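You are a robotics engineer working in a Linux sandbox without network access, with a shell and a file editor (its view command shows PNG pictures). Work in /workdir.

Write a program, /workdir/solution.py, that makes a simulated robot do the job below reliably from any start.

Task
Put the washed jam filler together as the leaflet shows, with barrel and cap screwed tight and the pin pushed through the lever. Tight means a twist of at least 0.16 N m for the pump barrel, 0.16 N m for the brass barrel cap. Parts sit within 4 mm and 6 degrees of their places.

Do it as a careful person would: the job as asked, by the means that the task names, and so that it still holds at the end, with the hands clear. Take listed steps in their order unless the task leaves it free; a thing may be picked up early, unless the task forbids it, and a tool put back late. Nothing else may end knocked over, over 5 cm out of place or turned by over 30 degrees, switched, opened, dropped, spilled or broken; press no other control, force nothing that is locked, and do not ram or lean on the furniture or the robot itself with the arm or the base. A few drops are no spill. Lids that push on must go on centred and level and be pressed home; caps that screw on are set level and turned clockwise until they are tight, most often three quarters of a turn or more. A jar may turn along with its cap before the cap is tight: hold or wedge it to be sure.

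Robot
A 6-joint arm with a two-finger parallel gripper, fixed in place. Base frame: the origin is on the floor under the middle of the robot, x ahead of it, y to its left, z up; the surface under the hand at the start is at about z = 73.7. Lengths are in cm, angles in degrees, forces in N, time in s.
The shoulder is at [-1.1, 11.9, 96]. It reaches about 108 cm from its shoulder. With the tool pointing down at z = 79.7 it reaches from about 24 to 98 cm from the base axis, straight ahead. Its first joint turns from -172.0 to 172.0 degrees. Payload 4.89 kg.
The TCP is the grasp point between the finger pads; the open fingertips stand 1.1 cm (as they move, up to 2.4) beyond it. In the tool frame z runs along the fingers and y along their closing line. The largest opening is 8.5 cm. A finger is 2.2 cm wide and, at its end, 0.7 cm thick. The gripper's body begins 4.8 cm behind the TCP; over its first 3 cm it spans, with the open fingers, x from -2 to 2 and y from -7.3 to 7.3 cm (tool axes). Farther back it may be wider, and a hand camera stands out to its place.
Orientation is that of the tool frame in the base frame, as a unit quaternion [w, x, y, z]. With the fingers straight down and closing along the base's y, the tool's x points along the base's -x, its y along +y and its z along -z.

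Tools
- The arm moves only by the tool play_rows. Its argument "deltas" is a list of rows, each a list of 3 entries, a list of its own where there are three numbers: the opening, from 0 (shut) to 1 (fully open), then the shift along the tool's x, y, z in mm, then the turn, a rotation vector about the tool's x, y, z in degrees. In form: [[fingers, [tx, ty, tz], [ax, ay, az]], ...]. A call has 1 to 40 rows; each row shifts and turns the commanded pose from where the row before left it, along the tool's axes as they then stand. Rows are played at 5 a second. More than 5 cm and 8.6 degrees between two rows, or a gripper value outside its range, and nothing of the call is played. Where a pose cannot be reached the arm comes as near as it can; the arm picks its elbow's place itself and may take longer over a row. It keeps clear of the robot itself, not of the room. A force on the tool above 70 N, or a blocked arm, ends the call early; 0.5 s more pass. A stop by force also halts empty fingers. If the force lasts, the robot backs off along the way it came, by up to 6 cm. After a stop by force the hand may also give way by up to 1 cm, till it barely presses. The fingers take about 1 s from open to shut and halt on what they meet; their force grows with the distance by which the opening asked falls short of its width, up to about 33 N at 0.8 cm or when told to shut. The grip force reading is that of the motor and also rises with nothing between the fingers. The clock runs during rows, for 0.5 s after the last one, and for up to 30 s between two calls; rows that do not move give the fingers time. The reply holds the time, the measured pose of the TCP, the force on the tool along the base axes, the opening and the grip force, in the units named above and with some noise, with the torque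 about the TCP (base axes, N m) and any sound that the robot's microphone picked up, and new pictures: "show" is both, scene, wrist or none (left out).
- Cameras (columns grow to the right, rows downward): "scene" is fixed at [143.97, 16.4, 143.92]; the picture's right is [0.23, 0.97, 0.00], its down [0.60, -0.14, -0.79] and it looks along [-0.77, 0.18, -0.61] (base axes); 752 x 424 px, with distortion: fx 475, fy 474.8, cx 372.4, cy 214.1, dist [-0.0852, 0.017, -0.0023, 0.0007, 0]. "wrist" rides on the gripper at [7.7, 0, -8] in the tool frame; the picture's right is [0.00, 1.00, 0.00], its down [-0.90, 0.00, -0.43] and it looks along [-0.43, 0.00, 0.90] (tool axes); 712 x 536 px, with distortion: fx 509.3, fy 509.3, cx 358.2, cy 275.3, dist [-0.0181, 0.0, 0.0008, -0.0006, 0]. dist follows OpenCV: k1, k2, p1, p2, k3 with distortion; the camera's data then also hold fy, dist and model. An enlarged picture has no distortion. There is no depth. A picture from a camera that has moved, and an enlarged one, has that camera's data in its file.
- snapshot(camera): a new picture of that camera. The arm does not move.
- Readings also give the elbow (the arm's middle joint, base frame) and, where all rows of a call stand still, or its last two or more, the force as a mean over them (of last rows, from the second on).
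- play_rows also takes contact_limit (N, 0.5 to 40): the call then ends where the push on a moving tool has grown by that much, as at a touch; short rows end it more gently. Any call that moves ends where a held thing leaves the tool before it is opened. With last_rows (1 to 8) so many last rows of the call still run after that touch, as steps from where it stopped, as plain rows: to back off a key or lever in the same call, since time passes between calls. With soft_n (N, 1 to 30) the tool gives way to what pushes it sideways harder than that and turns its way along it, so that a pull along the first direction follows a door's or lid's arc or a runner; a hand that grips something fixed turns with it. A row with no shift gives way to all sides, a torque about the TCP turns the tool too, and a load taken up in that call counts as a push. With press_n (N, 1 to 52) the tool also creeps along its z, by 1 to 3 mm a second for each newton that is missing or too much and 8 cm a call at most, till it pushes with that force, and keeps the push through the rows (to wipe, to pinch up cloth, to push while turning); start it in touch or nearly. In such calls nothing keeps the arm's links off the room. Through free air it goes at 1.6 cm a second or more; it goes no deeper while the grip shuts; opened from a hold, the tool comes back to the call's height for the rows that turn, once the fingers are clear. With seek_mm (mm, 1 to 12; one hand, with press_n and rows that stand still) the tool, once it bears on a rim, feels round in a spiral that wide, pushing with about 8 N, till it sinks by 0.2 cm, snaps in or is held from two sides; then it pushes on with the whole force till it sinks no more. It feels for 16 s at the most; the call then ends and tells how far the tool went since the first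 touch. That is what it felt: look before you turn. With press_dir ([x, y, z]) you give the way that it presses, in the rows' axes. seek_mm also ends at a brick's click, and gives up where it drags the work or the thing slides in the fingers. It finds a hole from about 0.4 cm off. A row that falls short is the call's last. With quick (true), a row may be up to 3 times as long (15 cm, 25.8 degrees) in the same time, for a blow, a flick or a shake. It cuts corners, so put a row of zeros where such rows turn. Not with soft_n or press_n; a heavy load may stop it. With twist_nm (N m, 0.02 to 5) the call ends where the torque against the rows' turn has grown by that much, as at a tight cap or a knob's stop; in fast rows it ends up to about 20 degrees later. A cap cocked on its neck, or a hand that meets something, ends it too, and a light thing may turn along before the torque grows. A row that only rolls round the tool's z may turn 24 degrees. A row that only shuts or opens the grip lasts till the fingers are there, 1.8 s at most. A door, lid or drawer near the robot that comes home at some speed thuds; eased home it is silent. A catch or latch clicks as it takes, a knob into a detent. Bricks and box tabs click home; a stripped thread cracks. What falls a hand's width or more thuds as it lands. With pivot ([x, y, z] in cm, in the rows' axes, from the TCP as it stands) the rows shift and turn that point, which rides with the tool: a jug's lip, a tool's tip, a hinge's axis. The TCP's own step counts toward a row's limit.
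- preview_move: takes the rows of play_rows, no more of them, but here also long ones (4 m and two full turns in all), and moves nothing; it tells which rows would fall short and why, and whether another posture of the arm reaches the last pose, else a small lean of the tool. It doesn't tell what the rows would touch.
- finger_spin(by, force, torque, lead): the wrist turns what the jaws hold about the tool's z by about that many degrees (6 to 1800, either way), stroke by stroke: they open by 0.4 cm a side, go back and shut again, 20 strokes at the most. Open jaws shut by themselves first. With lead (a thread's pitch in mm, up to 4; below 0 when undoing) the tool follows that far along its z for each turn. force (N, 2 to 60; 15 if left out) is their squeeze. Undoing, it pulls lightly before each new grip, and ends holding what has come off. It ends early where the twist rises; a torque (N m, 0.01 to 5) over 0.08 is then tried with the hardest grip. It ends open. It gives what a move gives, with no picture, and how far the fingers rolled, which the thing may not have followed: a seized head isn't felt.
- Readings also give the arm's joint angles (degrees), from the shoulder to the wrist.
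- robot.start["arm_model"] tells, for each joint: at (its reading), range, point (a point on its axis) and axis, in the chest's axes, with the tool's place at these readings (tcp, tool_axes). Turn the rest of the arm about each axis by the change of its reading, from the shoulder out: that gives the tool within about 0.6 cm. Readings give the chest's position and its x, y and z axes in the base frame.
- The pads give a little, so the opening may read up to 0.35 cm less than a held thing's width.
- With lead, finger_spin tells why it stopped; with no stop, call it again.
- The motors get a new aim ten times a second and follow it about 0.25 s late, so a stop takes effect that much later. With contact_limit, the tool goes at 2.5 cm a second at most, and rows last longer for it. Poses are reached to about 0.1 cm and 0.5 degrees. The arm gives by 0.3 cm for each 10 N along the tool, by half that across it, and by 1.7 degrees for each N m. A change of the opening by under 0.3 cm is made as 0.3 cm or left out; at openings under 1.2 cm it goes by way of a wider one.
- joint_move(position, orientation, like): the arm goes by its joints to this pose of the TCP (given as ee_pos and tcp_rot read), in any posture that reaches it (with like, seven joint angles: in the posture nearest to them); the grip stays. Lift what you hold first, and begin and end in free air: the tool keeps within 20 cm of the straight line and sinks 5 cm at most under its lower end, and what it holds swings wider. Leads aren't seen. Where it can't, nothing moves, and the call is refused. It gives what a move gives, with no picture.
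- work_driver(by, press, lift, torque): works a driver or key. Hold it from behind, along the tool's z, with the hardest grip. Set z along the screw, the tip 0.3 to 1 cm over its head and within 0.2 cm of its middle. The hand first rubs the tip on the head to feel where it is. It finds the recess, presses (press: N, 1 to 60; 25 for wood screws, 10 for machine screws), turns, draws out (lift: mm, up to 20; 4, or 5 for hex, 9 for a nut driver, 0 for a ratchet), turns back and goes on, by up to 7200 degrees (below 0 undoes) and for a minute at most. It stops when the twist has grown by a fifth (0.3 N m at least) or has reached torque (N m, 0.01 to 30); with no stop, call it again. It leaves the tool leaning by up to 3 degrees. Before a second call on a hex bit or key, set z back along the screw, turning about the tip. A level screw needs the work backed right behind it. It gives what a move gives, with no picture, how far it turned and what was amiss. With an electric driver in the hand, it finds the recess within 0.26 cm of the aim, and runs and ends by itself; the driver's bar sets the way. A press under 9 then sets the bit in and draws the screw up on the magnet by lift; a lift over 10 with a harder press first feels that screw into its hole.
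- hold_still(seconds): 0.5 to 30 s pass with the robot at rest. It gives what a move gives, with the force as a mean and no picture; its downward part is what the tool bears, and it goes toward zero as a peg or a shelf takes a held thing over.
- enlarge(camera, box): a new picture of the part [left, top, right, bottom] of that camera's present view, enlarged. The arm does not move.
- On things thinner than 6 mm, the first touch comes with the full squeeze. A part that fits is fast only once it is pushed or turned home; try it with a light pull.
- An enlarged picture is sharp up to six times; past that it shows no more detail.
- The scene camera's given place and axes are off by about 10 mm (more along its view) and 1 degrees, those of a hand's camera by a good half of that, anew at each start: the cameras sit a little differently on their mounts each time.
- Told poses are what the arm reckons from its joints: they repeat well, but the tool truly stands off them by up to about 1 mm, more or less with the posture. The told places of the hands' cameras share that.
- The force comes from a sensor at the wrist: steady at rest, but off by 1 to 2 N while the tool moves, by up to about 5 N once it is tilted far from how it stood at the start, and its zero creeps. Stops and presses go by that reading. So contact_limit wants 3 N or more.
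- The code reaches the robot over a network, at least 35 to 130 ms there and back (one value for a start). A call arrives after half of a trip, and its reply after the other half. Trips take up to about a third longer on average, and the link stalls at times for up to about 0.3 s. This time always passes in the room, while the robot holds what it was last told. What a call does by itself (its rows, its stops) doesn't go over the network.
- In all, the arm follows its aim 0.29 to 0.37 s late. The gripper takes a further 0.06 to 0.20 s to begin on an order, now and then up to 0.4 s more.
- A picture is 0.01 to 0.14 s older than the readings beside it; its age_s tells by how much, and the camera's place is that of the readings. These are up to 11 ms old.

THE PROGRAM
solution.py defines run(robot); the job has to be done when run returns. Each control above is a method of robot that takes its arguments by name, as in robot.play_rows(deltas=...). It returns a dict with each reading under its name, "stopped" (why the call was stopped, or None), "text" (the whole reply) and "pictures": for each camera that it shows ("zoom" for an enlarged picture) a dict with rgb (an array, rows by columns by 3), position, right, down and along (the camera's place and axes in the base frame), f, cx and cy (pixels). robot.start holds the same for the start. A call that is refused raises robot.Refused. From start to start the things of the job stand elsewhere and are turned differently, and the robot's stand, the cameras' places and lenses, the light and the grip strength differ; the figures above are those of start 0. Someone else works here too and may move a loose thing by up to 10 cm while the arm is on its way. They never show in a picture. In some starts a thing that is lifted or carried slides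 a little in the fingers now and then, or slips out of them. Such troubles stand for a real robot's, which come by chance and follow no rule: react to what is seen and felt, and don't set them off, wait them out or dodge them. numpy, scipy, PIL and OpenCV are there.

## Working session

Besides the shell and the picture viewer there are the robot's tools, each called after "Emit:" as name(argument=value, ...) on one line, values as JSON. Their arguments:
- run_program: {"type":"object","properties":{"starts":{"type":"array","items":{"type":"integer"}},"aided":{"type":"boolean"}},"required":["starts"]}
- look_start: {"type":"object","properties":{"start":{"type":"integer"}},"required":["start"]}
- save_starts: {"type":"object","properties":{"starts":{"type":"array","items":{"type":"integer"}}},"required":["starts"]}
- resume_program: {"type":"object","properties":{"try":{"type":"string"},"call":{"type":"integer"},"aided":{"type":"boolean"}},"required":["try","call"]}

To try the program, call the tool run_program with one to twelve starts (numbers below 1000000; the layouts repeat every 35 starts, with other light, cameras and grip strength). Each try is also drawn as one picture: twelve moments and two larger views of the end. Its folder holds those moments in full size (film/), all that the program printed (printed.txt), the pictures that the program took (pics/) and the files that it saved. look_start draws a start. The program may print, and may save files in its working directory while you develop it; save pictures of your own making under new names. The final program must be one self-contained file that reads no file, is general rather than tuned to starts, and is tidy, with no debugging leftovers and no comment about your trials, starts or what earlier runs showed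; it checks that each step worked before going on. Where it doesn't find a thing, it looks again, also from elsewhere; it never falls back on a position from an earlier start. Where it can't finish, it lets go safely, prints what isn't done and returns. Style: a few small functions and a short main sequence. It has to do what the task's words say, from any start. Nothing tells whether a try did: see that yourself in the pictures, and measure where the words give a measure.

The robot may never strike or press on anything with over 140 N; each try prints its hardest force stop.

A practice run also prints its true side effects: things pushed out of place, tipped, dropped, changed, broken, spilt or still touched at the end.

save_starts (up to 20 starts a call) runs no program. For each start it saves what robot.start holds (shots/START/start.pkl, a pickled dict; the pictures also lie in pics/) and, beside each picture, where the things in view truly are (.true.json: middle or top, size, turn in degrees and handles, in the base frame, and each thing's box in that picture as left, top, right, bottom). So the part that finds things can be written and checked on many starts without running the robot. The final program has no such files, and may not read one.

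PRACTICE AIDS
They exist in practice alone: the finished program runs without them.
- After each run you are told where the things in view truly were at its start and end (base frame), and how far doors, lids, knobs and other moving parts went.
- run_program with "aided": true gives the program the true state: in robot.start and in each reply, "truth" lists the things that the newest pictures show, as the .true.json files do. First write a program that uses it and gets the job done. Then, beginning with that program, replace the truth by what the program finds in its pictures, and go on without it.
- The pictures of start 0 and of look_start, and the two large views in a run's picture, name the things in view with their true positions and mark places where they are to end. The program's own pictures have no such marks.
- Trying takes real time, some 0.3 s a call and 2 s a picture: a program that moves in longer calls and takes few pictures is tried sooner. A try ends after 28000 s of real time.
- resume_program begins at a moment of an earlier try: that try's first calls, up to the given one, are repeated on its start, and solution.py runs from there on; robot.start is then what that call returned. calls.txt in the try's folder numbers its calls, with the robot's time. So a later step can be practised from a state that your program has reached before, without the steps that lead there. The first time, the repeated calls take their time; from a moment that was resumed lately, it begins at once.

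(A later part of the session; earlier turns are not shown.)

```bash
cd /workdir && cat src/d_arm.py src/e_parts.py
```

```text
# ---------------------------------------------------------------- the arm

SHOULDER = np.array([6.0, 0, 96])
UPPER_ARM, FOREARM, WRIST_SIDE, WRIST, HAND = 42.5, 39.2, 13.4, 10.0, 24.22
JOINT_RANGES = np.array([[-165, 165], [-90, 108], [11, 160], [-60, 268], [20, 160], [-171, 171]])
RISE = np.array([0, -1, 0, -1, 0, 0])  # raises the arm and keeps the tool's attitude
CIRCLE = np.array([heading(a)[:2] for a in range(0, 360, 20)])
OPEN = 8.5
GIVE = 0.04  # cm for each newton of a press


def joints_for(T):
    """The joint angles that put the tool at this pose with the elbow up, or None."""
    z = T[:3, 2]
    centre = T[:3, 3] - HAND * z - SHOULDER
    if np.hypot(*centre[:2]) < 20:
        return None
    q1 = np.arctan2(centre[1], centre[0]) - np.arcsin(WRIST_SIDE / np.hypot(*centre[:2]))
    plane = np.array([[np.cos(q1), np.sin(q1), 0], [-np.sin(q1), np.cos(q1), 0], Z])
    (x, y, z), centre = T[:3, :3].T @ plane.T, plane @ centre
    link = unit([-z[2], 0, z[0]])
    out, _, up = centre - WRIST * link
    cosine = (out ** 2 + up ** 2 - UPPER_ARM ** 2 - FOREARM ** 2) / (2 * UPPER_ARM * FOREARM)
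    q3 = np.arccos(np.clip(cosine, -1, 1))
    q2 = np.arctan2(out, up) - np.arctan2(FOREARM * np.sin(q3), UPPER_ARM + FOREARM * cosine)
    q = np.degrees([q1, q2, q3, q2 + q3 + np.arctan2(link[2], link[0]), np.arccos(np.clip(z[1], -1, 1)),
                    np.arctan2(y @ link, -x @ link)])
    return q if np.all((q > JOINT_RANGES[:, 0]) & (q < JOINT_RANGES[:, 1])) else None


def arm_at(joints):
    """The tool's pose, and balls (x, y, z, radius) that enclose the arm's links and its elbow's drum."""
    q1, q2, q3, q4, q5, q6 = np.radians(joints)
    out, side, pitch = heading(joints[0]), heading(joints[0] + 90), q2 + q3 - q4
    link, down = out * np.cos(pitch) - Z * np.sin(pitch), -out * np.sin(pitch) - Z * np.cos(pitch)
    z, across = side * np.cos(q5) + down * np.sin(q5), side * np.sin(q5) - down * np.cos(q5)
    elbow = SHOULDER + UPPER_ARM * (out * np.sin(q2) + Z * np.cos(q2))
    wrist = elbow + FOREARM * (out * np.sin(q2 + q3) + Z * np.cos(q2 + q3))
    centre = wrist + WRIST_SIDE * side + WRIST * link
    links = [(SHOULDER + 13.8 * side, elbow + 13.8 * side, 6.0, 16), (elbow - side, elbow + 20 * side, 7.0, 2),
             (elbow + 0.7 * side, wrist + 0.7 * side + 3 * unit(wrist - elbow), 6.0, 16),
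             (wrist - 4 * side, wrist + WRIST_SIDE * side, 5.7, 7), (centre - 14 * link, centre, 5.6, 6),
             (centre - 4 * z, centre + 5 * z, 5.2, 4)]
    rim = elbow + 7.5 * CIRCLE @ [out, Z]
    balls = np.vstack([balls_on(np.linspace(a, b, count), radius) for a, b, radius, count in links]
                      + [balls_on(rim + offset * side, 2.6) for offset in range(-4, 21, 3)])
    axes = [across * np.sin(q6) - link * np.cos(q6), across * np.cos(q6) + link * np.sin(q6), z]
    return pose(np.transpose(axes), centre + HAND * z), balls


def own_distance(joints, points):
    """How far the points are from the space that the robot keeps free round its shoulder and upper arm."""
    hinge = SHOULDER + 13.8 * heading(joints[0] + 90)
    elbow = hinge + UPPER_ARM * apply(turn(hinge - SHOULDER, joints[1]), Z)
    core = np.vstack([np.linspace(SHOULDER, hinge, 3), np.linspace(hinge, elbow, 9), SHOULDER - 8 * Z])
    return np.linalg.norm(points[:, None] - core, axis=2) - 12


def balls_on(points, radius):
    return np.c_[points, np.full(len(points), radius)]


@functools.lru_cache(128)
def hand_balls(gap):
    return np.vstack([balls_on(PALM.points(1.5), 0.7)] + [
        balls_on(solid.skin(0.4)[0], 0) if solid.drawn else balls_on(solid.skin(0.8)[0], 0.1)
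        for solid in fingers(gap).solids])


def within_ranges(joints):
    return np.clip(joints, *(JOINT_RANGES + [-3, 3]).T)


def ladder(joints):
    """This posture and ever higher ones: straight up as far as the arm reaches, then by the shoulder."""
    T, rungs = arm_at(joints)[0], [joints]
    for height in (3, 7, 12, 18, 25, 33, 42):
        higher = joints_for(shift(height * Z) @ T)
        rungs.append(within_ranges(rungs[-1] + 5 * RISE) if higher is None else higher)
    return rungs


def joint_way(a, b, step):
    """Joint angles from a (left out) to b, so that no point of the hand goes farther than step at a time."""
    poses = [arm_at(q)[0] for q in np.linspace(a, b, 7)]
    length, degrees = 6 * np.max([apart(*pair) for pair in zip(poses, poses[1:])], axis=0)
    return list(np.linspace(a, b, int(max(length, degrees * 0.53) / step) + 2)[1:])


def straight_way(a, b):
    """Joint angles between a and b that keep the TCP on the straight line, as far as it is in reach."""
    poses = [arm_at(q)[0] for q in np.linspace(a, b, 6)]
    places = np.linspace(poses[0][:3, 3], poses[-1][:3, 3], 6)
    return [q for T, place in zip(poses[1:-1], places[1:]) if (q := joints_for(pose(T[:3, :3], place))) is not None]


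class Arm:
    """The robot's controls, and its latest readings."""

    def __init__(self, robot):
        self.robot, self.opening, self.preload = robot, robot.start["finger_gap"], np.zeros(3)
        self.read(robot.start)

    def read(self, reply):
        w, x, y, z = reply["tcp_rot"]
        self.T = pose(Rotation.from_quat([x, y, z, w]).as_matrix(), reply["ee_pos"])
        self.joints = np.delete(reply["joint angles"], 2)
        self.gap, self.force, self.torque = reply["finger_gap"], np.array(reply["force"]), np.array(reply["torque"])
        return reply

    @property
    def aim(self):
        """The commanded pose: after a press it lies deeper than the tool."""
        return shift(self.preload) @ self.T

    def follow(self, poses, **options):
        """Plays the poses as rows. Returns why the arm stopped early, or None."""
        for first in range(0, len(poses), 40):
            chunk = poses[first:first + 40]
            steps = [inv(a) @ b for a, b in zip([self.aim] + chunk, chunk)]
            rows = [[float(np.clip(self.opening / OPEN, 0, 1)), (10 * step[:3, 3]).tolist(),
                     np.degrees(rotvec(step)).tolist()] for step in steps]
            try:
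                stopped = self.read(self.robot.play_rows(deltas=rows, **options))["stopped"]
            except self.robot.Refused as refusal:
                raise Failed(f"a move was refused ({refusal})") from refusal
            self.preload = np.zeros(3)
            if stopped:
                return stopped
        return None

    def line(self, goal, step=2.0, **options):
        return self.follow(between(self.T, goal, step, 6) + [goal], **options)

    def feel(self, goal, step=0.5, limit=5):
        """Goes slowly and straight to the goal. Returns whether a touch ended the move."""
        return bool(self.line(goal, step, contact_limit=limit))

    def press(self, way, force, slide=0 * Z, **options):
        poses = [shift(share * slide) @ self.aim for share in np.arange(1, 9) / 8]
        if not self.follow(poses, press_n=force, press_dir=(way @ self.T[:3, :3]).tolist(), **options):
            self.preload = GIVE * force * way

    def grip(self, opening):
        if abs(opening - self.opening) > 0.1:
            self.opening, preload = opening, self.preload
            self.follow([self.aim] * 3)
            self.preload = preload

    def rest(self):
        self.read(self.robot.hold_still(seconds=1))

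    def picture(self, camera, box=None):
        height, width = self.robot.start["pictures"][camera]["rgb"].shape[:2]
        return self.robot.enlarge(camera=camera, box=box or [0, 0, width, height])["pictures"]["zoom"]


# ---------------------------------------------------------------- how things lie, are held and go in

UPRIGHT, LYING, FLAT, UPSIDE_DOWN = np.eye(4), turn(Y, 90), turn(X, 90), turn(Y, 180)
ROUND, TWO_FOLD = range(0, 360, 10), (0, 180)
ON_RACK = (-0.2, 1.6)
ASKEW = (0.5, 0.5, 0.8, 10, 10, 5)  # the doubt about a fallen thing's pose
Grip = collections.namedtuple("Grip", "T width cost")


def pinches(points, width, bites, pitches, roll=0, cost=0.0):
    """Grips in a part's frame. Pitch 0 comes from its top end; the fingertips pass the point by the bite."""
    return [Grip(turn(Z, roll) @ shift(point) @ turn(Y, 180 + pitch) @ shift(0, 0, bite - fingertip(width)),
                 width, cost + 2 * (bites[0] - bite)) for point in points for bite in bites for pitch in pitches]


def side_pinches(heights, width, depths, roll=0, cost=0.0):
    """Grips across a thin part that lies low. The pads' leading corners pass its axis by the depth."""
    grips = []
    for (rank, height), depth, lean, flip in itertools.product(enumerate(heights), depths, both_ways(0, 14, 28, 42, 54), TWO_FOLD):
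        slope, side = np.tan(np.radians(abs(lean) + 0.01)), np.sign(lean + 0.01)
        touch = min(depth * (slope + 1 / slope), 2.2 * np.hypot(1, slope))
        corner = shift(depth, 0, height + side * (touch / 2 - depth * slope))
        grips.append(Grip(turn(Z, roll) @ corner @ turn(Y, 90 + lean) @ shift(1.1 * side, 0, -fingertip(width)) @ turn(Z, flip),
                          width, cost + 0.4 * rank + 3 * (depths[0] - depth)))
    return grips


def both_ways(*pitches):
    return sorted({sign * pitch for pitch in pitches for sign in (-1, 1)}, key=abs)


class Thing:
    """Something on the table: the attitudes it is usually found in, and how high over the table."""

    def __init__(self, name, shape, usual=(UPRIGHT,), lifts=(0,), symmetry=(0,), unusual=()):
        self.name, self.shape, self.lifts, self.symmetry = name, shape, lifts, symmetry
        self.usual = [resting(shape, T) for T in usual]
        self.rests = self.usual + [resting(shape, T) for T in unusual]
        self.rolls = (0, 90) if symmetry is TWO_FOLD else (0,)
        self.slants = [resting(shape, turn(Y, pitch) @ turn(Z, roll)) for pitch in range(0, 181, 18) for roll in self.rolls]
        lean = 6 if lifts is ON_RACK else 0.15
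        self.doubt = (0.5, 0.5, 0.03 + max(lifts) / 2, lean, lean, 5)

    def is_round(self, rest):
        """Whether it looks the same from all sides in this attitude."""
        return self.symmetry is ROUND and abs(rest[2, 2]) > 0.98

    def lookalikes(self, T):
        """This pose, and those that it is easily taken for from afar."""
        return [T @ turn(X, flip, self.shape.middle) @ turn(Z, roll) for flip in TWO_FOLD for roll in self.rolls]

    def equivalents(self, T):
        """All poses that are the same as this one, given the thing's symmetry."""
        if self.symmetry is ROUND and abs(T[2, 2]) < 0.98:
            T = frame(T[:3, 3], T[:3, 2], np.cross(Z, T[:3, 2]))
        return [T @ turn(Z, roll) for roll in self.symmetry]

    def nearest(self, T, other):
        """Of all poses that are the same as T, the one that is turned most like the other."""
        if self.symmetry is ROUND:
            return frame(T[:3, 3], T[:3, 2], other[:3, 1])
        return min(self.equivalents(T), key=lambda same: apart(same, other)[1])

    def miss(self, A, B, view=None):
        """How far apart two poses are as far as the job cares. A single view can't judge depth."""
        a, b = (apply(T, self.shape.points(1.0)) for T in (A, self.nearest(B, A)))
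        misses = b - a if view is None else np.cross(b - a, unit(a - view.told[:3, 3]))[view.shows(a)]
        return np.mean(np.linalg.norm(misses, axis=1)) if len(misses) else np.inf

    def levelled(self, T):
        """This pose, put right if it is all but one in which the thing rests on a level top."""
        if self is spring and T[2, 2] < 0:
            T = self.lookalikes(T)[1]
        for rest in () if self is nozzle else self.rests:
            axis = unit(T[:3, 2] * [1, 1, 0]) * np.hypot(*rest[:2, 2]) + rest[2, 2] * Z
            if angle(T[:3, 2], axis) < 5 and self.symmetry is ROUND and abs(rest[0, 2] * rest[2, 2]) < 0.01:
                return swing(T[:3, 2], axis, apply(T, self.shape.middle)) @ T
        return T


class Part(Thing):
    """A part of the filler: its seat on the base, the way out of that seat, and its grips.

    The spare grips serve only to set it down in a handier pose. It is pressed home with the push, and its
    thread takes it down the last stretch of that length.
    """

    def __init__(self, name, shape, seat, out, grips, spare_grips=(), symmetry=ROUND, push=0, thread=0, **more):
        super().__init__(name, shape, symmetry=symmetry, **more)
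        self.push, self.thread = push, thread
        self.seat, self.out, self.grips, self.seating = seat, np.array(out, float), [*grips, *spare_grips], len(grips)


FROM_TOP = both_ways(0, 12, 24, 36)

base = Thing("base", BASE, lifts=(-1.5, 1.5))
rack = Thing("drying rack", RACK)
stand = Thing("hopper stand", STAND, symmetry=ROUND)
table = Thing("table", TABLE)
leaflet = Part("leaflet", LEAFLET, None, Z,
               [grip._replace(T=BOARD @ shift(x, 30.1, -0.2) @ turn(X, -90) @ grip.T) for x in both_ways(0, 9, 19)
                for roll in TWO_FOLD for grip in pinches([-1.2 * Z], 0.35, [0.8], both_ways(0, 20, 40, 60), roll)],
               symmetry=(0,))

pan = Part("drip pan", PAN, TRAY, 0.4 * Z,
           pinches([1.2 * Z], 5.56, [0.6, 0.35], FROM_TOP, roll=90),
           pinches([1.2 * Z], 7.18, [0.6], FROM_TOP, cost=1.5) + pinches([0.6 * Z], 7.18, [0.6], [180], cost=1.5)
           + pinches([(x, 0, 0.9) for x in (-1.5, 1.5)], 5.56, [0], both_ways(45, 90, 135, 150, 180), roll=90, cost=1),
           symmetry=TWO_FOLD, unusual=[UPSIDE_DOWN, FLAT])
nozzle = Part("nozzle", NOZZLE, PORT @ shift(0, 0, -2.2), -2.2 * Y,
              side_pinches([3.6], 2.28, [0.8, 0.5]) + side_pinches([5.7, 7.2], 0.86, [0.8, 0.5, 0.25], cost=0.6),
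              side_pinches([0.7], 1.18, [0.5], cost=2) + side_pinches([8.6], 0.86, [0.25], cost=2),
              push=7, usual=[LYING], lifts=ON_RACK)
valve = Part("valve", VALVE, shift(0, 0, 5.9), 1.2 * Z,
             pinches([2.5 * Z], 1.2, [0.6, 0.3], FROM_TOP) + side_pinches([2.75, 3.1], 1.2, [0.4, 0.2], cost=1),
             side_pinches([1.35], 2.42, [0.5], cost=2), unusual=[turn(Y, 110), turn(Y, 70)])
spring = Part("spring", SPRING, shift(0, 0, 7.08), 2 * Z,
              pinches([2.2 * Z], 3.7, [0.9], FROM_TOP) + pinches([2 * Z], 3.7, [0.7], both_ways(40, 50), cost=0.5),
              pinches([1.8 * Z], 3.7, [0.7], both_ways(70, 90, 110, 135, 180)), unusual=[LYING])
barrel = Part("barrel", BARREL, shift(0, 0, 5.9), 4.8 * Z, pinches([5 * Z], 4.9, [0.9], [0]),
              pinches([4 * Z], 4.9, [1.3], both_ways(25, 35, 45, 55, 70, 90, 110, 135)),
              thread=0.66, usual=[LYING], unusual=[UPRIGHT, UPSIDE_DOWN])
piston = Part("piston", PISTON, shift(0, 0, 10.75), 2.3 * Z,
              pinches([4.4 * Z], 1.2, [1], FROM_TOP) + side_pinches([4.2], 1.2, [0.6, 0.3], cost=1),
              pinches([0.8 * Z], 3.9, [0.6], both_ways(90, 135, 160), cost=1),
              unusual=[LYING, turn(Y, 108)])
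cap = Part("cap", CAP, shift(0, 0, 11.8), 4.6 * Z, pinches([0.9 * Z], 5.56, [0.6], [0]),
           pinches([0.9 * Z], 5.56, [0.3, 0], both_ways(0, 12, 24, 36, 45, 90), cost=0.6)
           + pinches([0.8 * Z], 5.56, [0.3, 0], both_ways(135, 145, 180), cost=0.6),
           thread=0.75, unusual=[UPSIDE_DOWN, LYING])
lever = Part("lever", LEVER, shift(FORK[:3, 3]) @ LYING, 2.5 * X + 1.2 * Z,
             side_pinches([6.2, 7.8, 4.6, 9.2, 2.8], 0.96, [0.55, 0.3]),
             side_pinches([6.2, 9.2, 3.2], 1.18, [0.45, 0.2], roll=90),
             symmetry=TWO_FOLD, usual=[LYING, FLAT], lifts=ON_RACK)
pin = Part("pin", PIN, FORK @ shift(0, 0, -1.87), -3.05 * Y, side_pinches([4.45], 1.6, [0.55, 0.3, 0.15]),
           [grip._replace(T=shift(0, 0, 2.69) @ FLAT @ grip.T)
            for roll in TWO_FOLD for grip in pinches([0.6 * X, -0.6 * X], 5.38, [0.3, 0.1], [0], roll, cost=1)]
           + side_pinches([1.8, 1.0], 0.56, [0.21], cost=3),
           push=8, usual=[LYING], lifts=ON_RACK)
hopper = Part("hopper", HOPPER, SOCKET @ shift(0, 0, 5.98), 1.4 * Z,
              pinches([(0, 5, 10.8), (0, -5, 10.8)], 0.42, [1.2], both_ways(0, 15, 30)),
              pinches([2.3 * Z], 4.8, [0.6], both_ways(100, 120, 140, 160), cost=2),
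              push=5, usual=[UPRIGHT, turn(Y, 63)], lifts=(0, 0.5), unusual=[LYING, UPSIDE_DOWN])
lid = Part("lid", LID, SOCKET @ shift(0, 0, 17.36), 0.7 * Z, pinches([2.2 * Z], 2.1, [0.9, 0.6], FROM_TOP),
           [Grip(frame((3.4 + fingertip(0.93), 0, 0.47), -X, side * Z), 0.93, 2) for side in (1, -1)],
           push=15, unusual=[turn(Y, 153), turn(Y, 30)])

ORDER = [pan, nozzle, valve, spring, barrel, piston, cap, lever, pin, hopper, lid]
THINGS = [rack, hopper, stand, lid, cap, pan, valve, lever, pin, piston, barrel, nozzle, spring]


@functools.cache
def seated_solids(part):
    return [Solid(s.profile, s.colour, s.half, part.seat @ s.at, drawn=False) for s in part.shape.solids]


def assembly(*parts):
    """The base with these parts on it. They hide it, but their own edges are not looked for."""
    return Shape(*BASE.solids, *[solid for part in parts for solid in seated_solids(part)])
```

```bash
cd /workdir && cat src/f_bench.py
```

```text
# ---------------------------------------------------------------- what stands where

class Bench:
    """Keeps track of the things on the table, and takes the arm about between them."""

    def __init__(self, arm):
        self.arm, self.bodies, self.unseen, self.fallen, self.held = arm, {}, [], set(), None
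        self.mounted, self.base_views = [], []
        self.setbacks, self.upset, self.random = 0, False, np.random.default_rng(0)
        self.camera = Camera()
        self.mount = inv(arm.T) @ View(arm.robot.start["pictures"]["wrist"], self.camera, arm.T, arm.gap).told

    def whim(self):
        """A chance cost that grows with each setback, so that a choice that failed is not made again and again."""
        return self.random.uniform(0, 0.5 * max(0, self.setbacks - 1))

    def others(self, *things):
        return [body for thing, body in self.bodies.items() if thing not in (table, *things)]

    def obstacles(self, *things):
        return [self.bodies[table], Body(PEDESTAL, np.eye(4)), *self.others(*things), *self.unseen]

    def distance(self, points, thing):
        """How far each point is from the nearest other thing on the table."""
        return np.min([body.shape.distance(apply(inv(body.T), points)) for body in self.others(thing)], axis=0)

    def seat(self, part, screwed=0.0):
        """Where a part sits on the base when this share of its thread is screwed down."""
        return self.bodies[base].T @ shift((1 - screwed) * part.thread * Z) @ part.seat

    def missing(self, last):
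        return [part for part in ORDER[:ORDER.index(last) + 1] if part not in self.mounted]

    def join(self, part):
        """Counts a part to the base from now on."""
        self.bodies.pop(part, None)
        self.fallen.discard(part)
        self.mounted = sorted([*self.mounted, part], key=ORDER.index)
        self.bodies[base].shape = assembly(*self.mounted)

    def loosen(self, part):
        """Takes a mounted part for a thing of its own again."""
        self.bodies[part] = Body(part.shape, self.seat(part, 1))
        self.mounted = [other for other in self.mounted if other is not part]
        self.bodies[base].shape = assembly(*self.mounted)

    # Moving

    def gaps(self, joints, opening, bodies, load=None):
        """How far the arm, the hand (unless the opening is None) and its load stay from each near solid and the upper arm."""
        T, links = arm_at(joints)
        hand = links[:0] if opening is None else hand_balls(round(opening, 1))
        if load is not None:
            hand = np.vstack([hand, balls_on(apply(load.T, load.shape.points(0.7)), 0)])
        hand = np.c_[apply(T, hand[:, :3]), hand[:, 3]]
        balls, gaps = np.vstack([hand, links]), [np.min(own_distance(joints, hand[::7, :3]), initial=3)]
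        for body in bodies:
            near = balls[np.linalg.norm(balls[:, :3] - body.middle, axis=1) - balls[:, 3] < body.shape.radius + 3]
            points = apply(inv(body.T), near[:, :3])
            for solid in body.shape.solids if len(near) else ():
                close = np.linalg.norm(points - solid.middle, axis=1) - near[:, 3] < solid.radius + 3
                if close.any():
                    gaps.append(np.min(solid.distance(points[close]) - near[close, 3]))
        return np.array(gaps)

    def room(self, joints):
        return self.gaps(joints, self.arm.gap, self.obstacles(), self.held).min()

    def route(self, goal):
        """Joint angles to pass on a clear way to the goal. A load is kept low, so that it can't fall far."""
        start = self.arm.joints
        ends = [(q, self.room(q) - 0.15) for q in (start, goal)]

        @functools.cache
        def linked(margin, a, b):
            way = joint_way(a, b, np.clip(1.5 * margin, 0.7, 2))
            return all(self.room(q) >= min(margin, *(room + 0.15 * np.abs(q - end).max() for end, room in ends))
                       for q in way[2::4] + way[::4] + way[1::2])

        def clear(margin, *way):
            return all(linked(margin, tuple(a), tuple(b)) for a, b in zip(way, way[1:]))

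        def cost(option):
            up, down, margin = option
            height = max(arm_at(rungs[-1])[0][2, 3] for rungs in (up, down))
            return height + len(up + down) + 9 * self.whim() - (5 if self.held else 99) * margin

        climbs = [[rungs[:k + 1] for k in range(len(rungs))] for rungs in (ladder(start), ladder(goal))]
        for margins in ([2.5, 1.2], [min(0.3, *(room for _, room in ends))]):
            for up, down, margin in sorted(itertools.product(*climbs, margins), key=cost):
                if clear(margin, *up) and clear(margin, *down):
                    for across in [straight_way(up[-1], down[-1]), []] if self.held else [[]]:
                        if clear(margin, up[-1], *across, down[-1]):
                            return up + across + down[::-1]
            if way := self.detour(start, goal, functools.partial(clear, margins[-1])):
                return way
        raise Failed("there is no clear way for the arm")

    def detour(self, start, goal, clear):
        """Grows chance paths from both ends until two of them can be linked."""
        trees = [[start]], [[goal]]
        for side in (0, 1) * 150:
            path = trees[side][self.random.integers(len(trees[side]))]
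            joints = within_ranges(path[-1] + self.random.uniform(1, 14) * (0.6 * RISE + self.random.normal(size=6)))
            if clear(path[-1], joints):
                trees[side].append(path + [joints])
                other = min(trees[1 - side], key=lambda other: np.abs(other[-1] - joints).max() * self.random.uniform(1, 2))
                if clear(joints, other[-1]):
                    return (trees[side][-1] + other[::-1])[::-1 if side else 1]
        return None

    def drive(self, way):
        poses = [arm_at(q)[0] for a, b in zip(way, way[1:]) for q in joint_way(a, b, 2.0 if self.held else 4.0)]
        goal = arm_at(way[-1])[0]
        stopped = self.arm.follow(poses + [goal])
        if not stopped and 0.4 < apart(self.arm.T, goal)[0] < 2:
            stopped = self.arm.line(goal)
        if stopped:
            raise Failed(f"a move ended early ({stopped})")
        if apart(self.arm.T, goal)[0] > 1 or apart(self.arm.T, goal)[1] > 5:
            reached = np.argmin([sum(apart(self.arm.T, T)) for T in poses + [goal]])
            self.arm.follow(poses[reached::-1][:5])
            raise Failed("the arm did not arrive")

    def travel(self, goal):
        joints = joints_for(goal)
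        if joints is None or self.room(joints) < -0.2:
            raise Failed("a pose is out of reach")
        self.drive(self.route(joints))

    def rise(self, height):
        """Goes straight up, as far as the arm can, until the hand is so high over the table."""
        rungs = ladder(self.arm.joints)
        low = sum(arm_at(q)[0][2, 3] < TABLE_HEIGHT + height for q in rungs)
        self.drive(rungs[:low + 1])

    # Looking

    def look(self):
        picture = self.arm.picture("wrist")
        return View(picture, self.camera, self.arm.T, self.arm.gap)

    def viewpoint(self, point, distance, tilt, earlier=(), screens=()):
        """A clear pose near the present one that shows the point from a new side."""
        sides, options = [view.told[:3, 3] - point for view in earlier], []
        for azimuth, lean, farther in itertools.product(range(0, 360, 20), range(8, 60, 8), (1, 1.2, 1.45, 1.8)):
            side = heading(azimuth) * np.sin(np.radians(lean)) + Z * np.cos(np.radians(lean))
            T = frame(point + side * distance * farther, -side, -heading(azimuth)) @ inv(self.mount)
            joints = joints_for(T)
            if joints is not None:
                cost = abs(lean - tilt) / 16 + 3 * farther + np.abs(joints - self.arm.joints).max() / 90 + self.whim()
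                options.append((cost + abs(joints[5]) / 200 + sum(max(0, 45 - angle(side, s)) / 8 for s in sides), joints, T))
        best = (np.inf, None)
        for cost, joints, T in sorted(options, key=lambda option: option[0]):
            eye = (T @ self.mount)[:3, 3]
            if cost < best[0] and any(body.shape.hides(apply(inv(body.T), [point]), apply(inv(body.T), eye))[0] for body in screens):
                cost += 4
            if cost < best[0] and min(self.room(joints), *self.gaps(joints, OPEN, self.obstacles())) > 2:
                best = (cost, T)
        return best[1]

    def look_from(self, T):
        self.travel(T)
        self.arm.grip(OPEN)
        return self.look()

    def views_of(self, point, count, distance, screens=()):
        views = []
        for _ in range(count):
            T = self.viewpoint(point, distance, 32, views, screens)
            if T is None:
                raise Failed("there is no clear place to look from")
            views.append(self.look_from(T))
        return views

    def sweep(self, tilt):
        """Pictures of the whole table."""
        spots = [(x * side, 14 * side, 0) for side in (1, -1) for x in (-42, -21, 0, 21, 42)]
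        spots = apply(self.bodies[table].T, spots)
        views = []
        for spot in np.roll(spots, -np.argmin(np.linalg.norm(spots - self.arm.T[:3, 3], axis=1)), 0):
            T = self.viewpoint(spot, 44, tilt)
            if T is not None:
                views.append(self.look_from(T))
        return views

    def ground(self, step, margin=1):
        """Places all over the table."""
        x, y = np.meshgrid(*[np.arange(margin - half, half - margin, step) for half in TABLE_HALF])
        return apply(self.bodies[table].T, np.c_[x.ravel(), y.ravel(), np.zeros(x.size)])

    def round_base(self, step):
        """Places on and beside the base, at all heights."""
        return apply(self.bodies[base].T, np.mgrid[-15:11:step, -19:18:step, 0:18:step].reshape(3, -1).T)

    def guesses(self, thing, views):
        """Rough poses in which the views seem to show the thing."""
        if views[0].sifted:
            masks = [view.uncovered([]) for view in views]
            return [T for slant in thing.slants
                    for T in search(thing.shape, slant, views, masks, self.round_base, (-0.5, 0.5), thing.is_round(slant), 2)]
        masks = [view.uncovered(self.others(thing, rack, stand)) * view.covered([self.bodies[table]]) for view in views]
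        if thing is leaflet:
            height = self.bodies[table].T[2, 3]
            bare, seen = plan_of(views, masks, height)
            T = best_rectangle(0.4 * seen - bare, (42, 20), height, border=2)
            return [T @ turn(Z, flip) @ shift(x, 0, 0) for flip in TWO_FOLD for x in (-3, 0, 3)]
        rests, lifts = (thing.rests, ON_RACK) if thing in self.fallen else (thing.usual, thing.lifts)
        grounds = [functools.partial(self.ground, margin=margin) for margin in (0.7, 5)]  # the table's edge looks like steel
        return [T for rest, ground in itertools.product(rests, grounds)
                for T in search(thing.shape, rest, views, masks, ground, lifts, thing.is_round(rest))]

    def refine(self, thing, T, views, doubt=None):
        """The thing fitted to the views from this pose on, with its likeness. A fallen one has to rest on something."""
        others, fallen = self.others(thing), thing in self.fallen
        body = Body(self.bodies[thing].shape if thing in self.bodies else thing.shape, T, doubt or (ASKEW if fallen else thing.doubt))
        fit([body], views, (0.4 + thing.shape.radius / 20, 0.4, 0.15), others)
        body.likeness = likeness(body, views, others)
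        if fallen and len(views) > 1:
            gap = min(self.distance(apply(body.T, body.shape.points(0.7)), thing).min(), body.foot - self.bodies[table].T[2, 3])
            body.likeness *= 0.6 + 0.4 * ramp(abs(gap), 1, 0.4)
        return body

    def find(self, thing, views, hints=()):
        """Searches the views for the thing. Returns a body for each likely place, the likeliest first."""
        found = [self.refine(thing, T, views) for T in [*hints, *self.guesses(thing, views)]]
        best, hop = max(found, key=lambda body: body.likeness), 0.6 + thing.shape.radius / 40
        found += [self.refine(thing, shift(hop * heading(way)) @ best.T, views) for way in range(0, 360, 72)]
        found.sort(key=lambda body: -body.likeness)
        return [body for k, body in enumerate(found)
                if all(np.linalg.norm(body.middle - better.middle) > 4 for better in found[:k])]

    def note(self, thing, views):
        """Keeps the likeliest place of the thing in these views. Returns its likeness."""
        body = self.find(thing, views)[0]
        if body.likeness > FAINT:
            self.bodies[thing] = body
        return body.likeness

    def calibrate_on_fingers(self, views):
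        """A first estimate of how the camera sits, from the fingers, which all pictures have in common."""
        blend = copy.copy(views[0])
        blend.__dict__.pop("slopes", None)
        blend.rgb = np.mean([view.rgb for view in views], axis=0).astype(np.uint8)
        tries = []
        for offset in itertools.product((-0.8, 0, 0.8), repeat=3):
            self.camera.T = shift(offset)
            tries.append((fit(blend.hand, [blend], (0.8, 0.4, 0.15, 0.06), free=[self.camera]), self.camera.T))
        self.camera.T = max(tries, key=lambda entry: entry[0])[1]
        return blend

    def calibrate_on_base(self, views, blend):
        """Fits the base to each view alone, then the camera's seat and the base's pose to all. Returns whether they agree."""
        body, hand, others, sightings = self.bodies[base], blend.hand[0], self.others(base), []
        for view in views:
            alone = [Body(BASE, shift(hop) @ body.T, (1, 1, 1, 1, 1, 1)) for hop in (0 * X, X, Y, -X, -Y)]
            sightings += sight([max(alone, key=lambda one: fit([one], [view], (1.2, 0.5, 0.2), others))], [view], 0, others)
        for sighting in sightings:
            sighting.body = body
        hand.expect(np.eye(4), (0.06, 0.06, 0.06, 0.15, 0.15, 0.15))
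        body.expect(upright(body.T), (1, 1, 1, 0.03, 0.03, 3))
        for tolerance in (2, 1, 0.5, 0.25):
            adjust(sightings, [body, self.camera], tolerance)
        for reach in (0.5, 0.25, 0.12, 0.08):
            sightings = sight([body], views, reach, others) + sight([hand], [blend], reach, ())
            for share in (0.5, 0.35, 0.25, 0.18, 0.18):
                adjust(sightings, [body, self.camera, hand], reach * share)
        self.bodies[table].T[2, 3] = body.T[2, 3]
        return min(support([sighting]) for sighting in sightings[:-1]) > LIKELY

    def survey(self):
        """Finds the table, the base and the leaflet, calibrates the camera, and finds the other things."""
        scene = View(self.arm.robot.start["pictures"]["scene"], Camera(), self.arm.T, self.arm.gap)
        scene.camera.balance([scene])
        top = find_table([scene], TABLE_HEIGHT)
        for tilt in (8, 24, 40):
            self.rise(35)
            self.bodies, self.unseen = {table: Body(TABLE, top)}, [Body(blanket(27.5), top)]
            views = self.sweep(tilt)
            self.camera.balance(views)
            blend = self.calibrate_on_fingers(views)
            top = self.bodies[table].T = find_table(views, TABLE_HEIGHT)
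            if self.note(base, views) < RECOGNISED:
                continue
            top[2, 3], middle = self.bodies[base].T[2, 3], apply(self.bodies[base].T, [-2, 0, 7.5])
            self.unseen = [Body(blanket(13), top)]
            if self.note(leaflet, views) > RECOGNISED and self.calibrate_on_base(self.views_of(middle, 5, 30), blend):
                break
        else:
            raise Failed("the base or the leaflet was not made out")
        self.bodies[table].expect(top, (1, 1, 1e-4, 1e-4, 1e-4, 1))
        fit([self.bodies[table]], views, (1.5, 0.6, 0.3), self.others())
        unsure = [thing for thing in THINGS if self.note(thing, views) < RECOGNISED]
        if stand in unsure and hopper not in unsure:  # the hopper stands on it and hides it
            self.bodies[stand] = Body(STAND, shift(self.bodies[hopper].middle[:2], top[2, 3]))
        self.unseen, self.base_views = [], self.views_of(self.bodies[base].middle, 3, 40)
        for part in ORDER:
            if part in unsure:
                with contextlib.suppress(Failed):  # it is sought again when its turn comes
                    self.inspect(part)

    def sees(self, part, tolerance=0.5, likeness=0.7 * RECOGNISED):
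        """Whether a picture from here shows the part where it is thought to be."""
        T, view, size = self.bodies[part].T, self.look(), max(1, part.shape.radius / 9)
        seen = self.refine(part, T, [view], (0.4, 0.4, 0.25, *np.array([2, 2, 4]) / size ** 2))
        return seen.likeness > likeness and part.miss(T, seen.T, view) < tolerance * size

    def leads(self, part):
        """Where to look for a part: where it was last seen, round there and on the base, then all over the table."""
        last, nearby = self.bodies.get(part), []
        if last:
            yield last
        self.fallen.add(part)
        if last:
            nearby += self.find(part, self.views_of(last.middle, 3, 40))
        if part in ORDER:
            news = [self.look_from(old.tool).sift(old, self.bodies[base].T[:3, 3]) for old in self.base_views]
            nearby += self.find(part, news, [self.seat(part)])
        yield from sorted(nearby, key=lambda body: -body.likeness)[:2]
        for tilt in (16, 32):
            yield from self.find(part, self.sweep(tilt))[:2]

    def look_closely(self, part, body):
        """The part as close views show it at or near this body's place."""
        for count in (2, 3):
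            place, screens = body.middle, self.others(part, rack, stand)
            self.bodies[part] = body
            body = self.find(part, self.views_of(place, count, 19 + part.shape.radius, screens), part.lookalikes(body.T))[0]
            centred = np.linalg.norm(body.middle - place) < 3
            if body.likeness < FAINT or body.likeness > SURE and centred:
                break
        body.likeness *= 1 if centred else 0.5
        return body

    def inspect(self, part):
        """Makes sure of a loose part's pose, and hunts for it if it is gone."""
        found = []
        for lead in (lead for lead in self.leads(part) if lead.likeness > FAINT):
            found.append(self.look_closely(part, lead))
            self.bodies[part] = max(found, key=lambda body: body.likeness)
            if found[-1].likeness > SURE:
                break
        if not found or self.bodies[part].likeness < RECOGNISED:
            raise Lost(f"the {part.name} was not found")
        self.bodies[part].T = part.levelled(self.bodies[part].T)

    def is_at(self, part, seat, views):
        """Whether the views show the part in its seat, and not shifted along its axis. A pinned lever has some play."""
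        found = [self.refine(part, seat @ shift(0, 0, s), views, (0.3, 0.3, 0.3, 2, 2, 2)) for s in both_ways(0, 0.7, 1.4, 2.1)]
        best = max(found, key=lambda body: body.likeness - 0.15 * min(part.miss(seat, body.T), 0.6))
        return best.likeness > LIKELY and part.miss(seat, best.T) < (0.7 if part is lever and pin in self.mounted else 0.4)

    def review(self):
        """Looks the filler over and returns the views. Outer parts that are not in their seats count as loose again."""
        home = self.bodies[base]
        views = self.views_of(home.middle, 3, 40)
        seen = self.refine(base, home.T, views)
        if seen.likeness < SURE:
            seen = self.find(base, views, [home.T])[0]
        if seen.likeness < RECOGNISED:
            raise Failed("the base was not found")
        if base.miss(seen.T, home.T) > SEATED:
            home.T = shift((home.T - seen.T)[2, 3] * Z) @ upright(seen.T)
        for part in [part for part in self.mounted if part in (pan, nozzle, lever, pin, self.mounted[-1])]:
            self.loosen(part)
            if self.is_at(part, seen.T @ part.seat, views):
                self.join(part)
        self.upset = False
        return views
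```

```bash
cd /workdir && cat src/g_plan.py
```

```text
# ---------------------------------------------------------------- choosing grips

Hold = collections.namedtuple("Hold", "cost tool opening grip")
Move = collections.namedtuple("Move", "cost taking leaving stopover")
BACK_OFF = 5.0  # how far before a grip the hand comes to rest
STAND_OFF = 1.2  # how far before its seat's mouth a part comes to rest
BRUSH = 0.12  # how much nearer the fingertips may come to the table than to other things


class Station:
    """A pose of a part, and the ways in which the hand can take or leave it there.

    The hand may come rolled about the part's axis or, in a narrow grip, askew: the fingers turn the part as they shut.
    """

    def __init__(self, bench, part, T, lift=3 * Z, count=None, rolls=(0,), skews=(0,)):
        self.bench, self.part, self.T, self.lift = bench, part, T, lift
        self.options, self.holds = collections.defaultdict(list), {}
        top, *others = bench.obstacles(part)
        sunk = np.clip(top.T[2, 3] - Body(part.shape, T).foot, 0, 0.25)  # the table is no higher than what lies on it
        self.others = [Body(TABLE, shift(-(sunk + BRUSH) * Z) @ top.T), *others]
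        whims = [bench.whim() for _ in part.grips]
        for same, roll, skew, (k, grip) in itertools.product(part.equivalents(T), rolls, skews, enumerate(part.grips[:count])):
            tool = same @ turn(Z, roll) @ grip.T
            tool = turn(Z, skew, apply(tool, fingertip(grip.width) * Z)) @ tool if skew else tool
            joints = joints_for(tool) if tool[2, 2] < -0.4 and (grip.width < 2 or not skew) else None
            if joints is not None:
                strain = (joints[5] / 170) ** 2 + ramp(joints[2], 35, 14) + ramp(abs(joints[4] - 90), 40, 70)
                slant = (angle(tool[:3, 2], -Z) + abs(roll) + 2 * abs(skew)) / 25
                self.options[k].append((grip.cost / 2 + slant + strain + whims[k], tool))
        self.least = {k: min(ease for ease, _ in options) for k, options in self.options.items()}

    def tightness(self, tool, width, opening):
        """How near the hand comes to other things as it grips, lifts, and comes or goes empty."""
        stages = [(tool, width), (tool, opening, Body(self.part.shape, self.T)),
                  (shift(self.lift) @ tool, width), (tool @ shift(0, 0, -BACK_OFF), opening),
                  (shift(self.lift / 2) @ tool, width), (tool @ shift(0, 0, -2), opening)]
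        cost = 0
        for place, gap, *itself in stages:
            joints = joints_for(place)
            gaps = [0] if joints is None else self.bench.gaps(joints, gap, self.others + itself)
            if min(gaps) < 0.08:
                return np.inf
            cost = max(cost, 2 * np.sum(ramp(gaps, 1.2, 0) ** 4))
        return cost

    def hold(self, k):
        """The best hold with the part's grip number k."""
        if k not in self.holds:
            grip = self.part.grips[k]
            best = Hold(np.inf, None, None, grip)
            for ease, tool in sorted(self.options[k], key=lambda option: option[0]):
                for slack, risk in ((2.0, 0), (1.2, 0.3), (0.7, 0.8)):
                    if ease + risk < best.cost - 0.3:
                        opening = min(max(grip.width + slack, 1.5), OPEN)
                        cost = ease + risk + self.tightness(tool, grip.width, opening)
                        best = Hold(cost, tool, opening, grip) if cost < best.cost else best
            self.holds[k] = best
        return self.holds[k]

    def usable(self):
        return any(self.hold(k).cost < np.inf for k in sorted(self.least, key=self.least.get))

    def move_to(self, goal, limit=50):
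        """The cost and the two holds of the best move to another station, if it costs under the limit."""
        best = (np.inf, None, None)
        for least, k in sorted((self.least[k] + goal.least[k], k) for k in self.least if k in goal.least):
            if least < limit - 0.5 and self.least[k] + goal.hold(k).cost < limit:
                cost = self.hold(k).cost + goal.hold(k).cost
                if cost < limit:
                    limit, best = cost, (cost, self.hold(k), goal.hold(k))
        return best


def unhandiness(bench, part, places):
    """How cramped, near the table's edge or hard to reach each place is for a part."""
    inside = np.min(TABLE_HALF - np.abs(apply(inv(bench.bodies[table].T), places)[:, :2]), axis=1)
    room = np.minimum(inside, bench.distance(places, part))
    stretch = np.abs(np.linalg.norm((places - SHOULDER)[:, :2], axis=1) - 68)
    return np.maximum(0, [12 - room, (24 - inside) / 4, (stretch - 10) / 3]).sum(axis=0) + 99 * (room < part.shape.radius + 0.5)


def free_spots(bench, part):
    """Places on the table with room round them, the handiest first."""
    places = bench.ground(3)
    cost = unhandiness(bench, part, places) + np.linalg.norm(places - bench.bodies[part].middle, axis=1) / 12
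    for _ in range(4):
        best = np.argmin(cost)
        if cost[best] < 99:
            yield places[best]
        cost[np.linalg.norm(places - places[best], axis=1) < 10] = 99


def is_clear(bench, part, tool, way, margin):
    """Whether the shut hand can come down to this pose, go this way and rise, touching nothing but the part."""
    postures = [joints_for(shift(move) @ tool) for move in (3 * Z, 0 * Z, way / 2, way, way + 3 * Z)]
    return all(q is not None and min(bench.gaps(q, 0, bench.obstacles(part))) > margin for q in postures)


def shoving_stroke(bench, part):
    """Where the shut fingertips come down beside a part that can't be gripped, and which way they shove it."""
    body = bench.bodies[part]
    points, ways = apply(body.T, part.shape.points(0.7)), np.array([heading(a) for a in range(0, 360, 10)])
    outward = unit((body.middle - SHOULDER) * [1, 1, 0])
    axes = [-Z] + [apply(turn(Z, aside), slant * outward) - Z for slant in (0.25, 0.4, 0.7) for aside in both_ways(0, 45)]
    for way in ways[np.argsort(unhandiness(bench, part, body.middle + 4 * ways) + [bench.whim() for _ in ways])[:22]]:
        if bench.distance(np.vstack([points + 0.4 * Z + step * way for step in (1, 2, 3, 4)]), part).min() < -0.15:
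            continue
        in_line = points[np.abs((points - body.middle) @ np.cross(Z, way)) < 1.5]
        behind = body.middle + (np.min((in_line - body.middle) @ way) - 2) * way
        for axis, yaw in itertools.product(axes, range(0, 360, 45)):
            tool = frame(behind, axis, apply(turn(Z, yaw), way)) @ shift(0, 0, -fingertip(0))
            tool = shift((max(body.foot, bench.bodies[table].T[2, 3]) + 0.3 - Body(fingers(0), tool).foot) * Z) @ tool
            if is_clear(bench, part, tool, 4.5 * way, 0.2) and min(bench.gaps(joints_for(tool), 0, [body])) > 0.2:
                return tool, way
    return None


def lies_flat(part, T):
    """Whether this is the lever with its eye's hole upright. The fingers can't take it by its cheeks then."""
    return part is lever and abs(T[2, 1]) > 0.7


def rolling_stroke(bench, T):
    """Where the shut fingertips press on the flat lever's handle, and which way they roll it onto its edge."""
    handle, along = apply(T, 13.2 * Z), unit(T[:3, 2] * [1, 1, 0])
    for side, flip in itertools.product((1, -1), repeat=2):
        way = side * np.cross(Z, along)
        tool = frame(handle - 0.7 * way + (0.97 + fingertip(0)) * Z, -Z, flip * along)
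        swept = np.vstack([apply(T, LEVER.points(1.0)) + step * way for step in (0, 1.5, 3)])
        if is_clear(bench, lever, tool, 3 * way, 1) and bench.distance(swept, lever).min() > 1:
            return tool, way
    return None


def plan_move(bench, part):
    """Holds to take the part and to leave it, and the pose to set it down in if it needs a new grip first."""
    out = bench.bodies[base].T[:3, :3] @ (part.out + STAND_OFF * unit(part.out))
    start = Station(bench, part, bench.bodies[part].T, rolls={lever: both_ways(0, 8, 16), pin: [0, 5]}.get(part, [0]))
    seat = Station(bench, part, bench.seat(part), out, part.seating)
    best = Move(*start.move_to(seat), None)
    if part is pin and best.cost >= 8:
        start = Station(bench, part, start.T, skews=both_ways(0, 12, 24))
    if not (start.usable() and seat.usable()):
        return None
    for spot in free_spots(bench, part):
        if best.cost < 8 or best.stopover is not None:
            break
        stops = [Station(bench, part, shift(spot) @ turn(Z, yaw) @ rest) for rest in part.rests
                 for yaw in ([0] if part.is_round(rest) else range(0, 360, 45))]
        onward = {stop: 4 + (stop.move_to(seat)[0] if not lies_flat(part, stop.T) else 9 if rolling_stroke(bench, stop.T) else np.inf)
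                  for stop in stops}
        for _ in range(3):
            for stop in sorted(stops, key=onward.get):
                cost, taking, leaving = start.move_to(stop, min(best.cost, 50) - onward[stop])
                if taking:
                    best = Move(cost + onward[stop], taking, leaving, stop.T)
            if best.taking:
                break
            onward = {stop: min(onward[stop], *(4 + stop.move_to(via, 50 - onward[via])[0] + onward[via] for via in stops))
                      for stop in stops}
    return best if best.taking else None


def leaflet_holds(bench, T):
    """Holds to take the leaflet and to leave it at this pose."""
    return Station(bench, leaflet, bench.bodies[leaflet].T, 0 * Z).move_to(Station(bench, leaflet, T, 0 * Z))[1:]


def leaflet_aside(bench, part):
    """A near pose of the leaflet in which it leaves the arm more room to move the part, or None."""
    body = bench.bodies.pop(leaflet)
    move = plan_move(bench, part)
    bench.bodies[leaflet] = body

    def cost(T):
        holds = [move.taking] + [move.leaving] * (move.stopover is None)
        room = min(min(bench.gaps(joints_for(hold.tool), hold.opening, [Body(LEAFLET, T)])) for hold in holds)
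        return apart(T, body.T)[0] - 8 * room

    poses = [body.T @ shift(x, y, 0) for x in range(-24, 25, 2) for y in (0, -3, -6, -9)] if move else []
    for T in itertools.takewhile(lambda T: apart(T, body.T)[0] > 1, sorted(poses, key=cost)):
        path = np.vstack([apply(P, LEAFLET.points(2.0)) for P in between(body.T, T, 3, 5)])
        on_table = np.all(np.abs((inv(bench.bodies[table].T) @ T)[:2, 3]) < TABLE_HALF - 5)
        if on_table and bench.distance(path, leaflet).min() > 1 and all(leaflet_holds(bench, T)):
            return T
    return None
```

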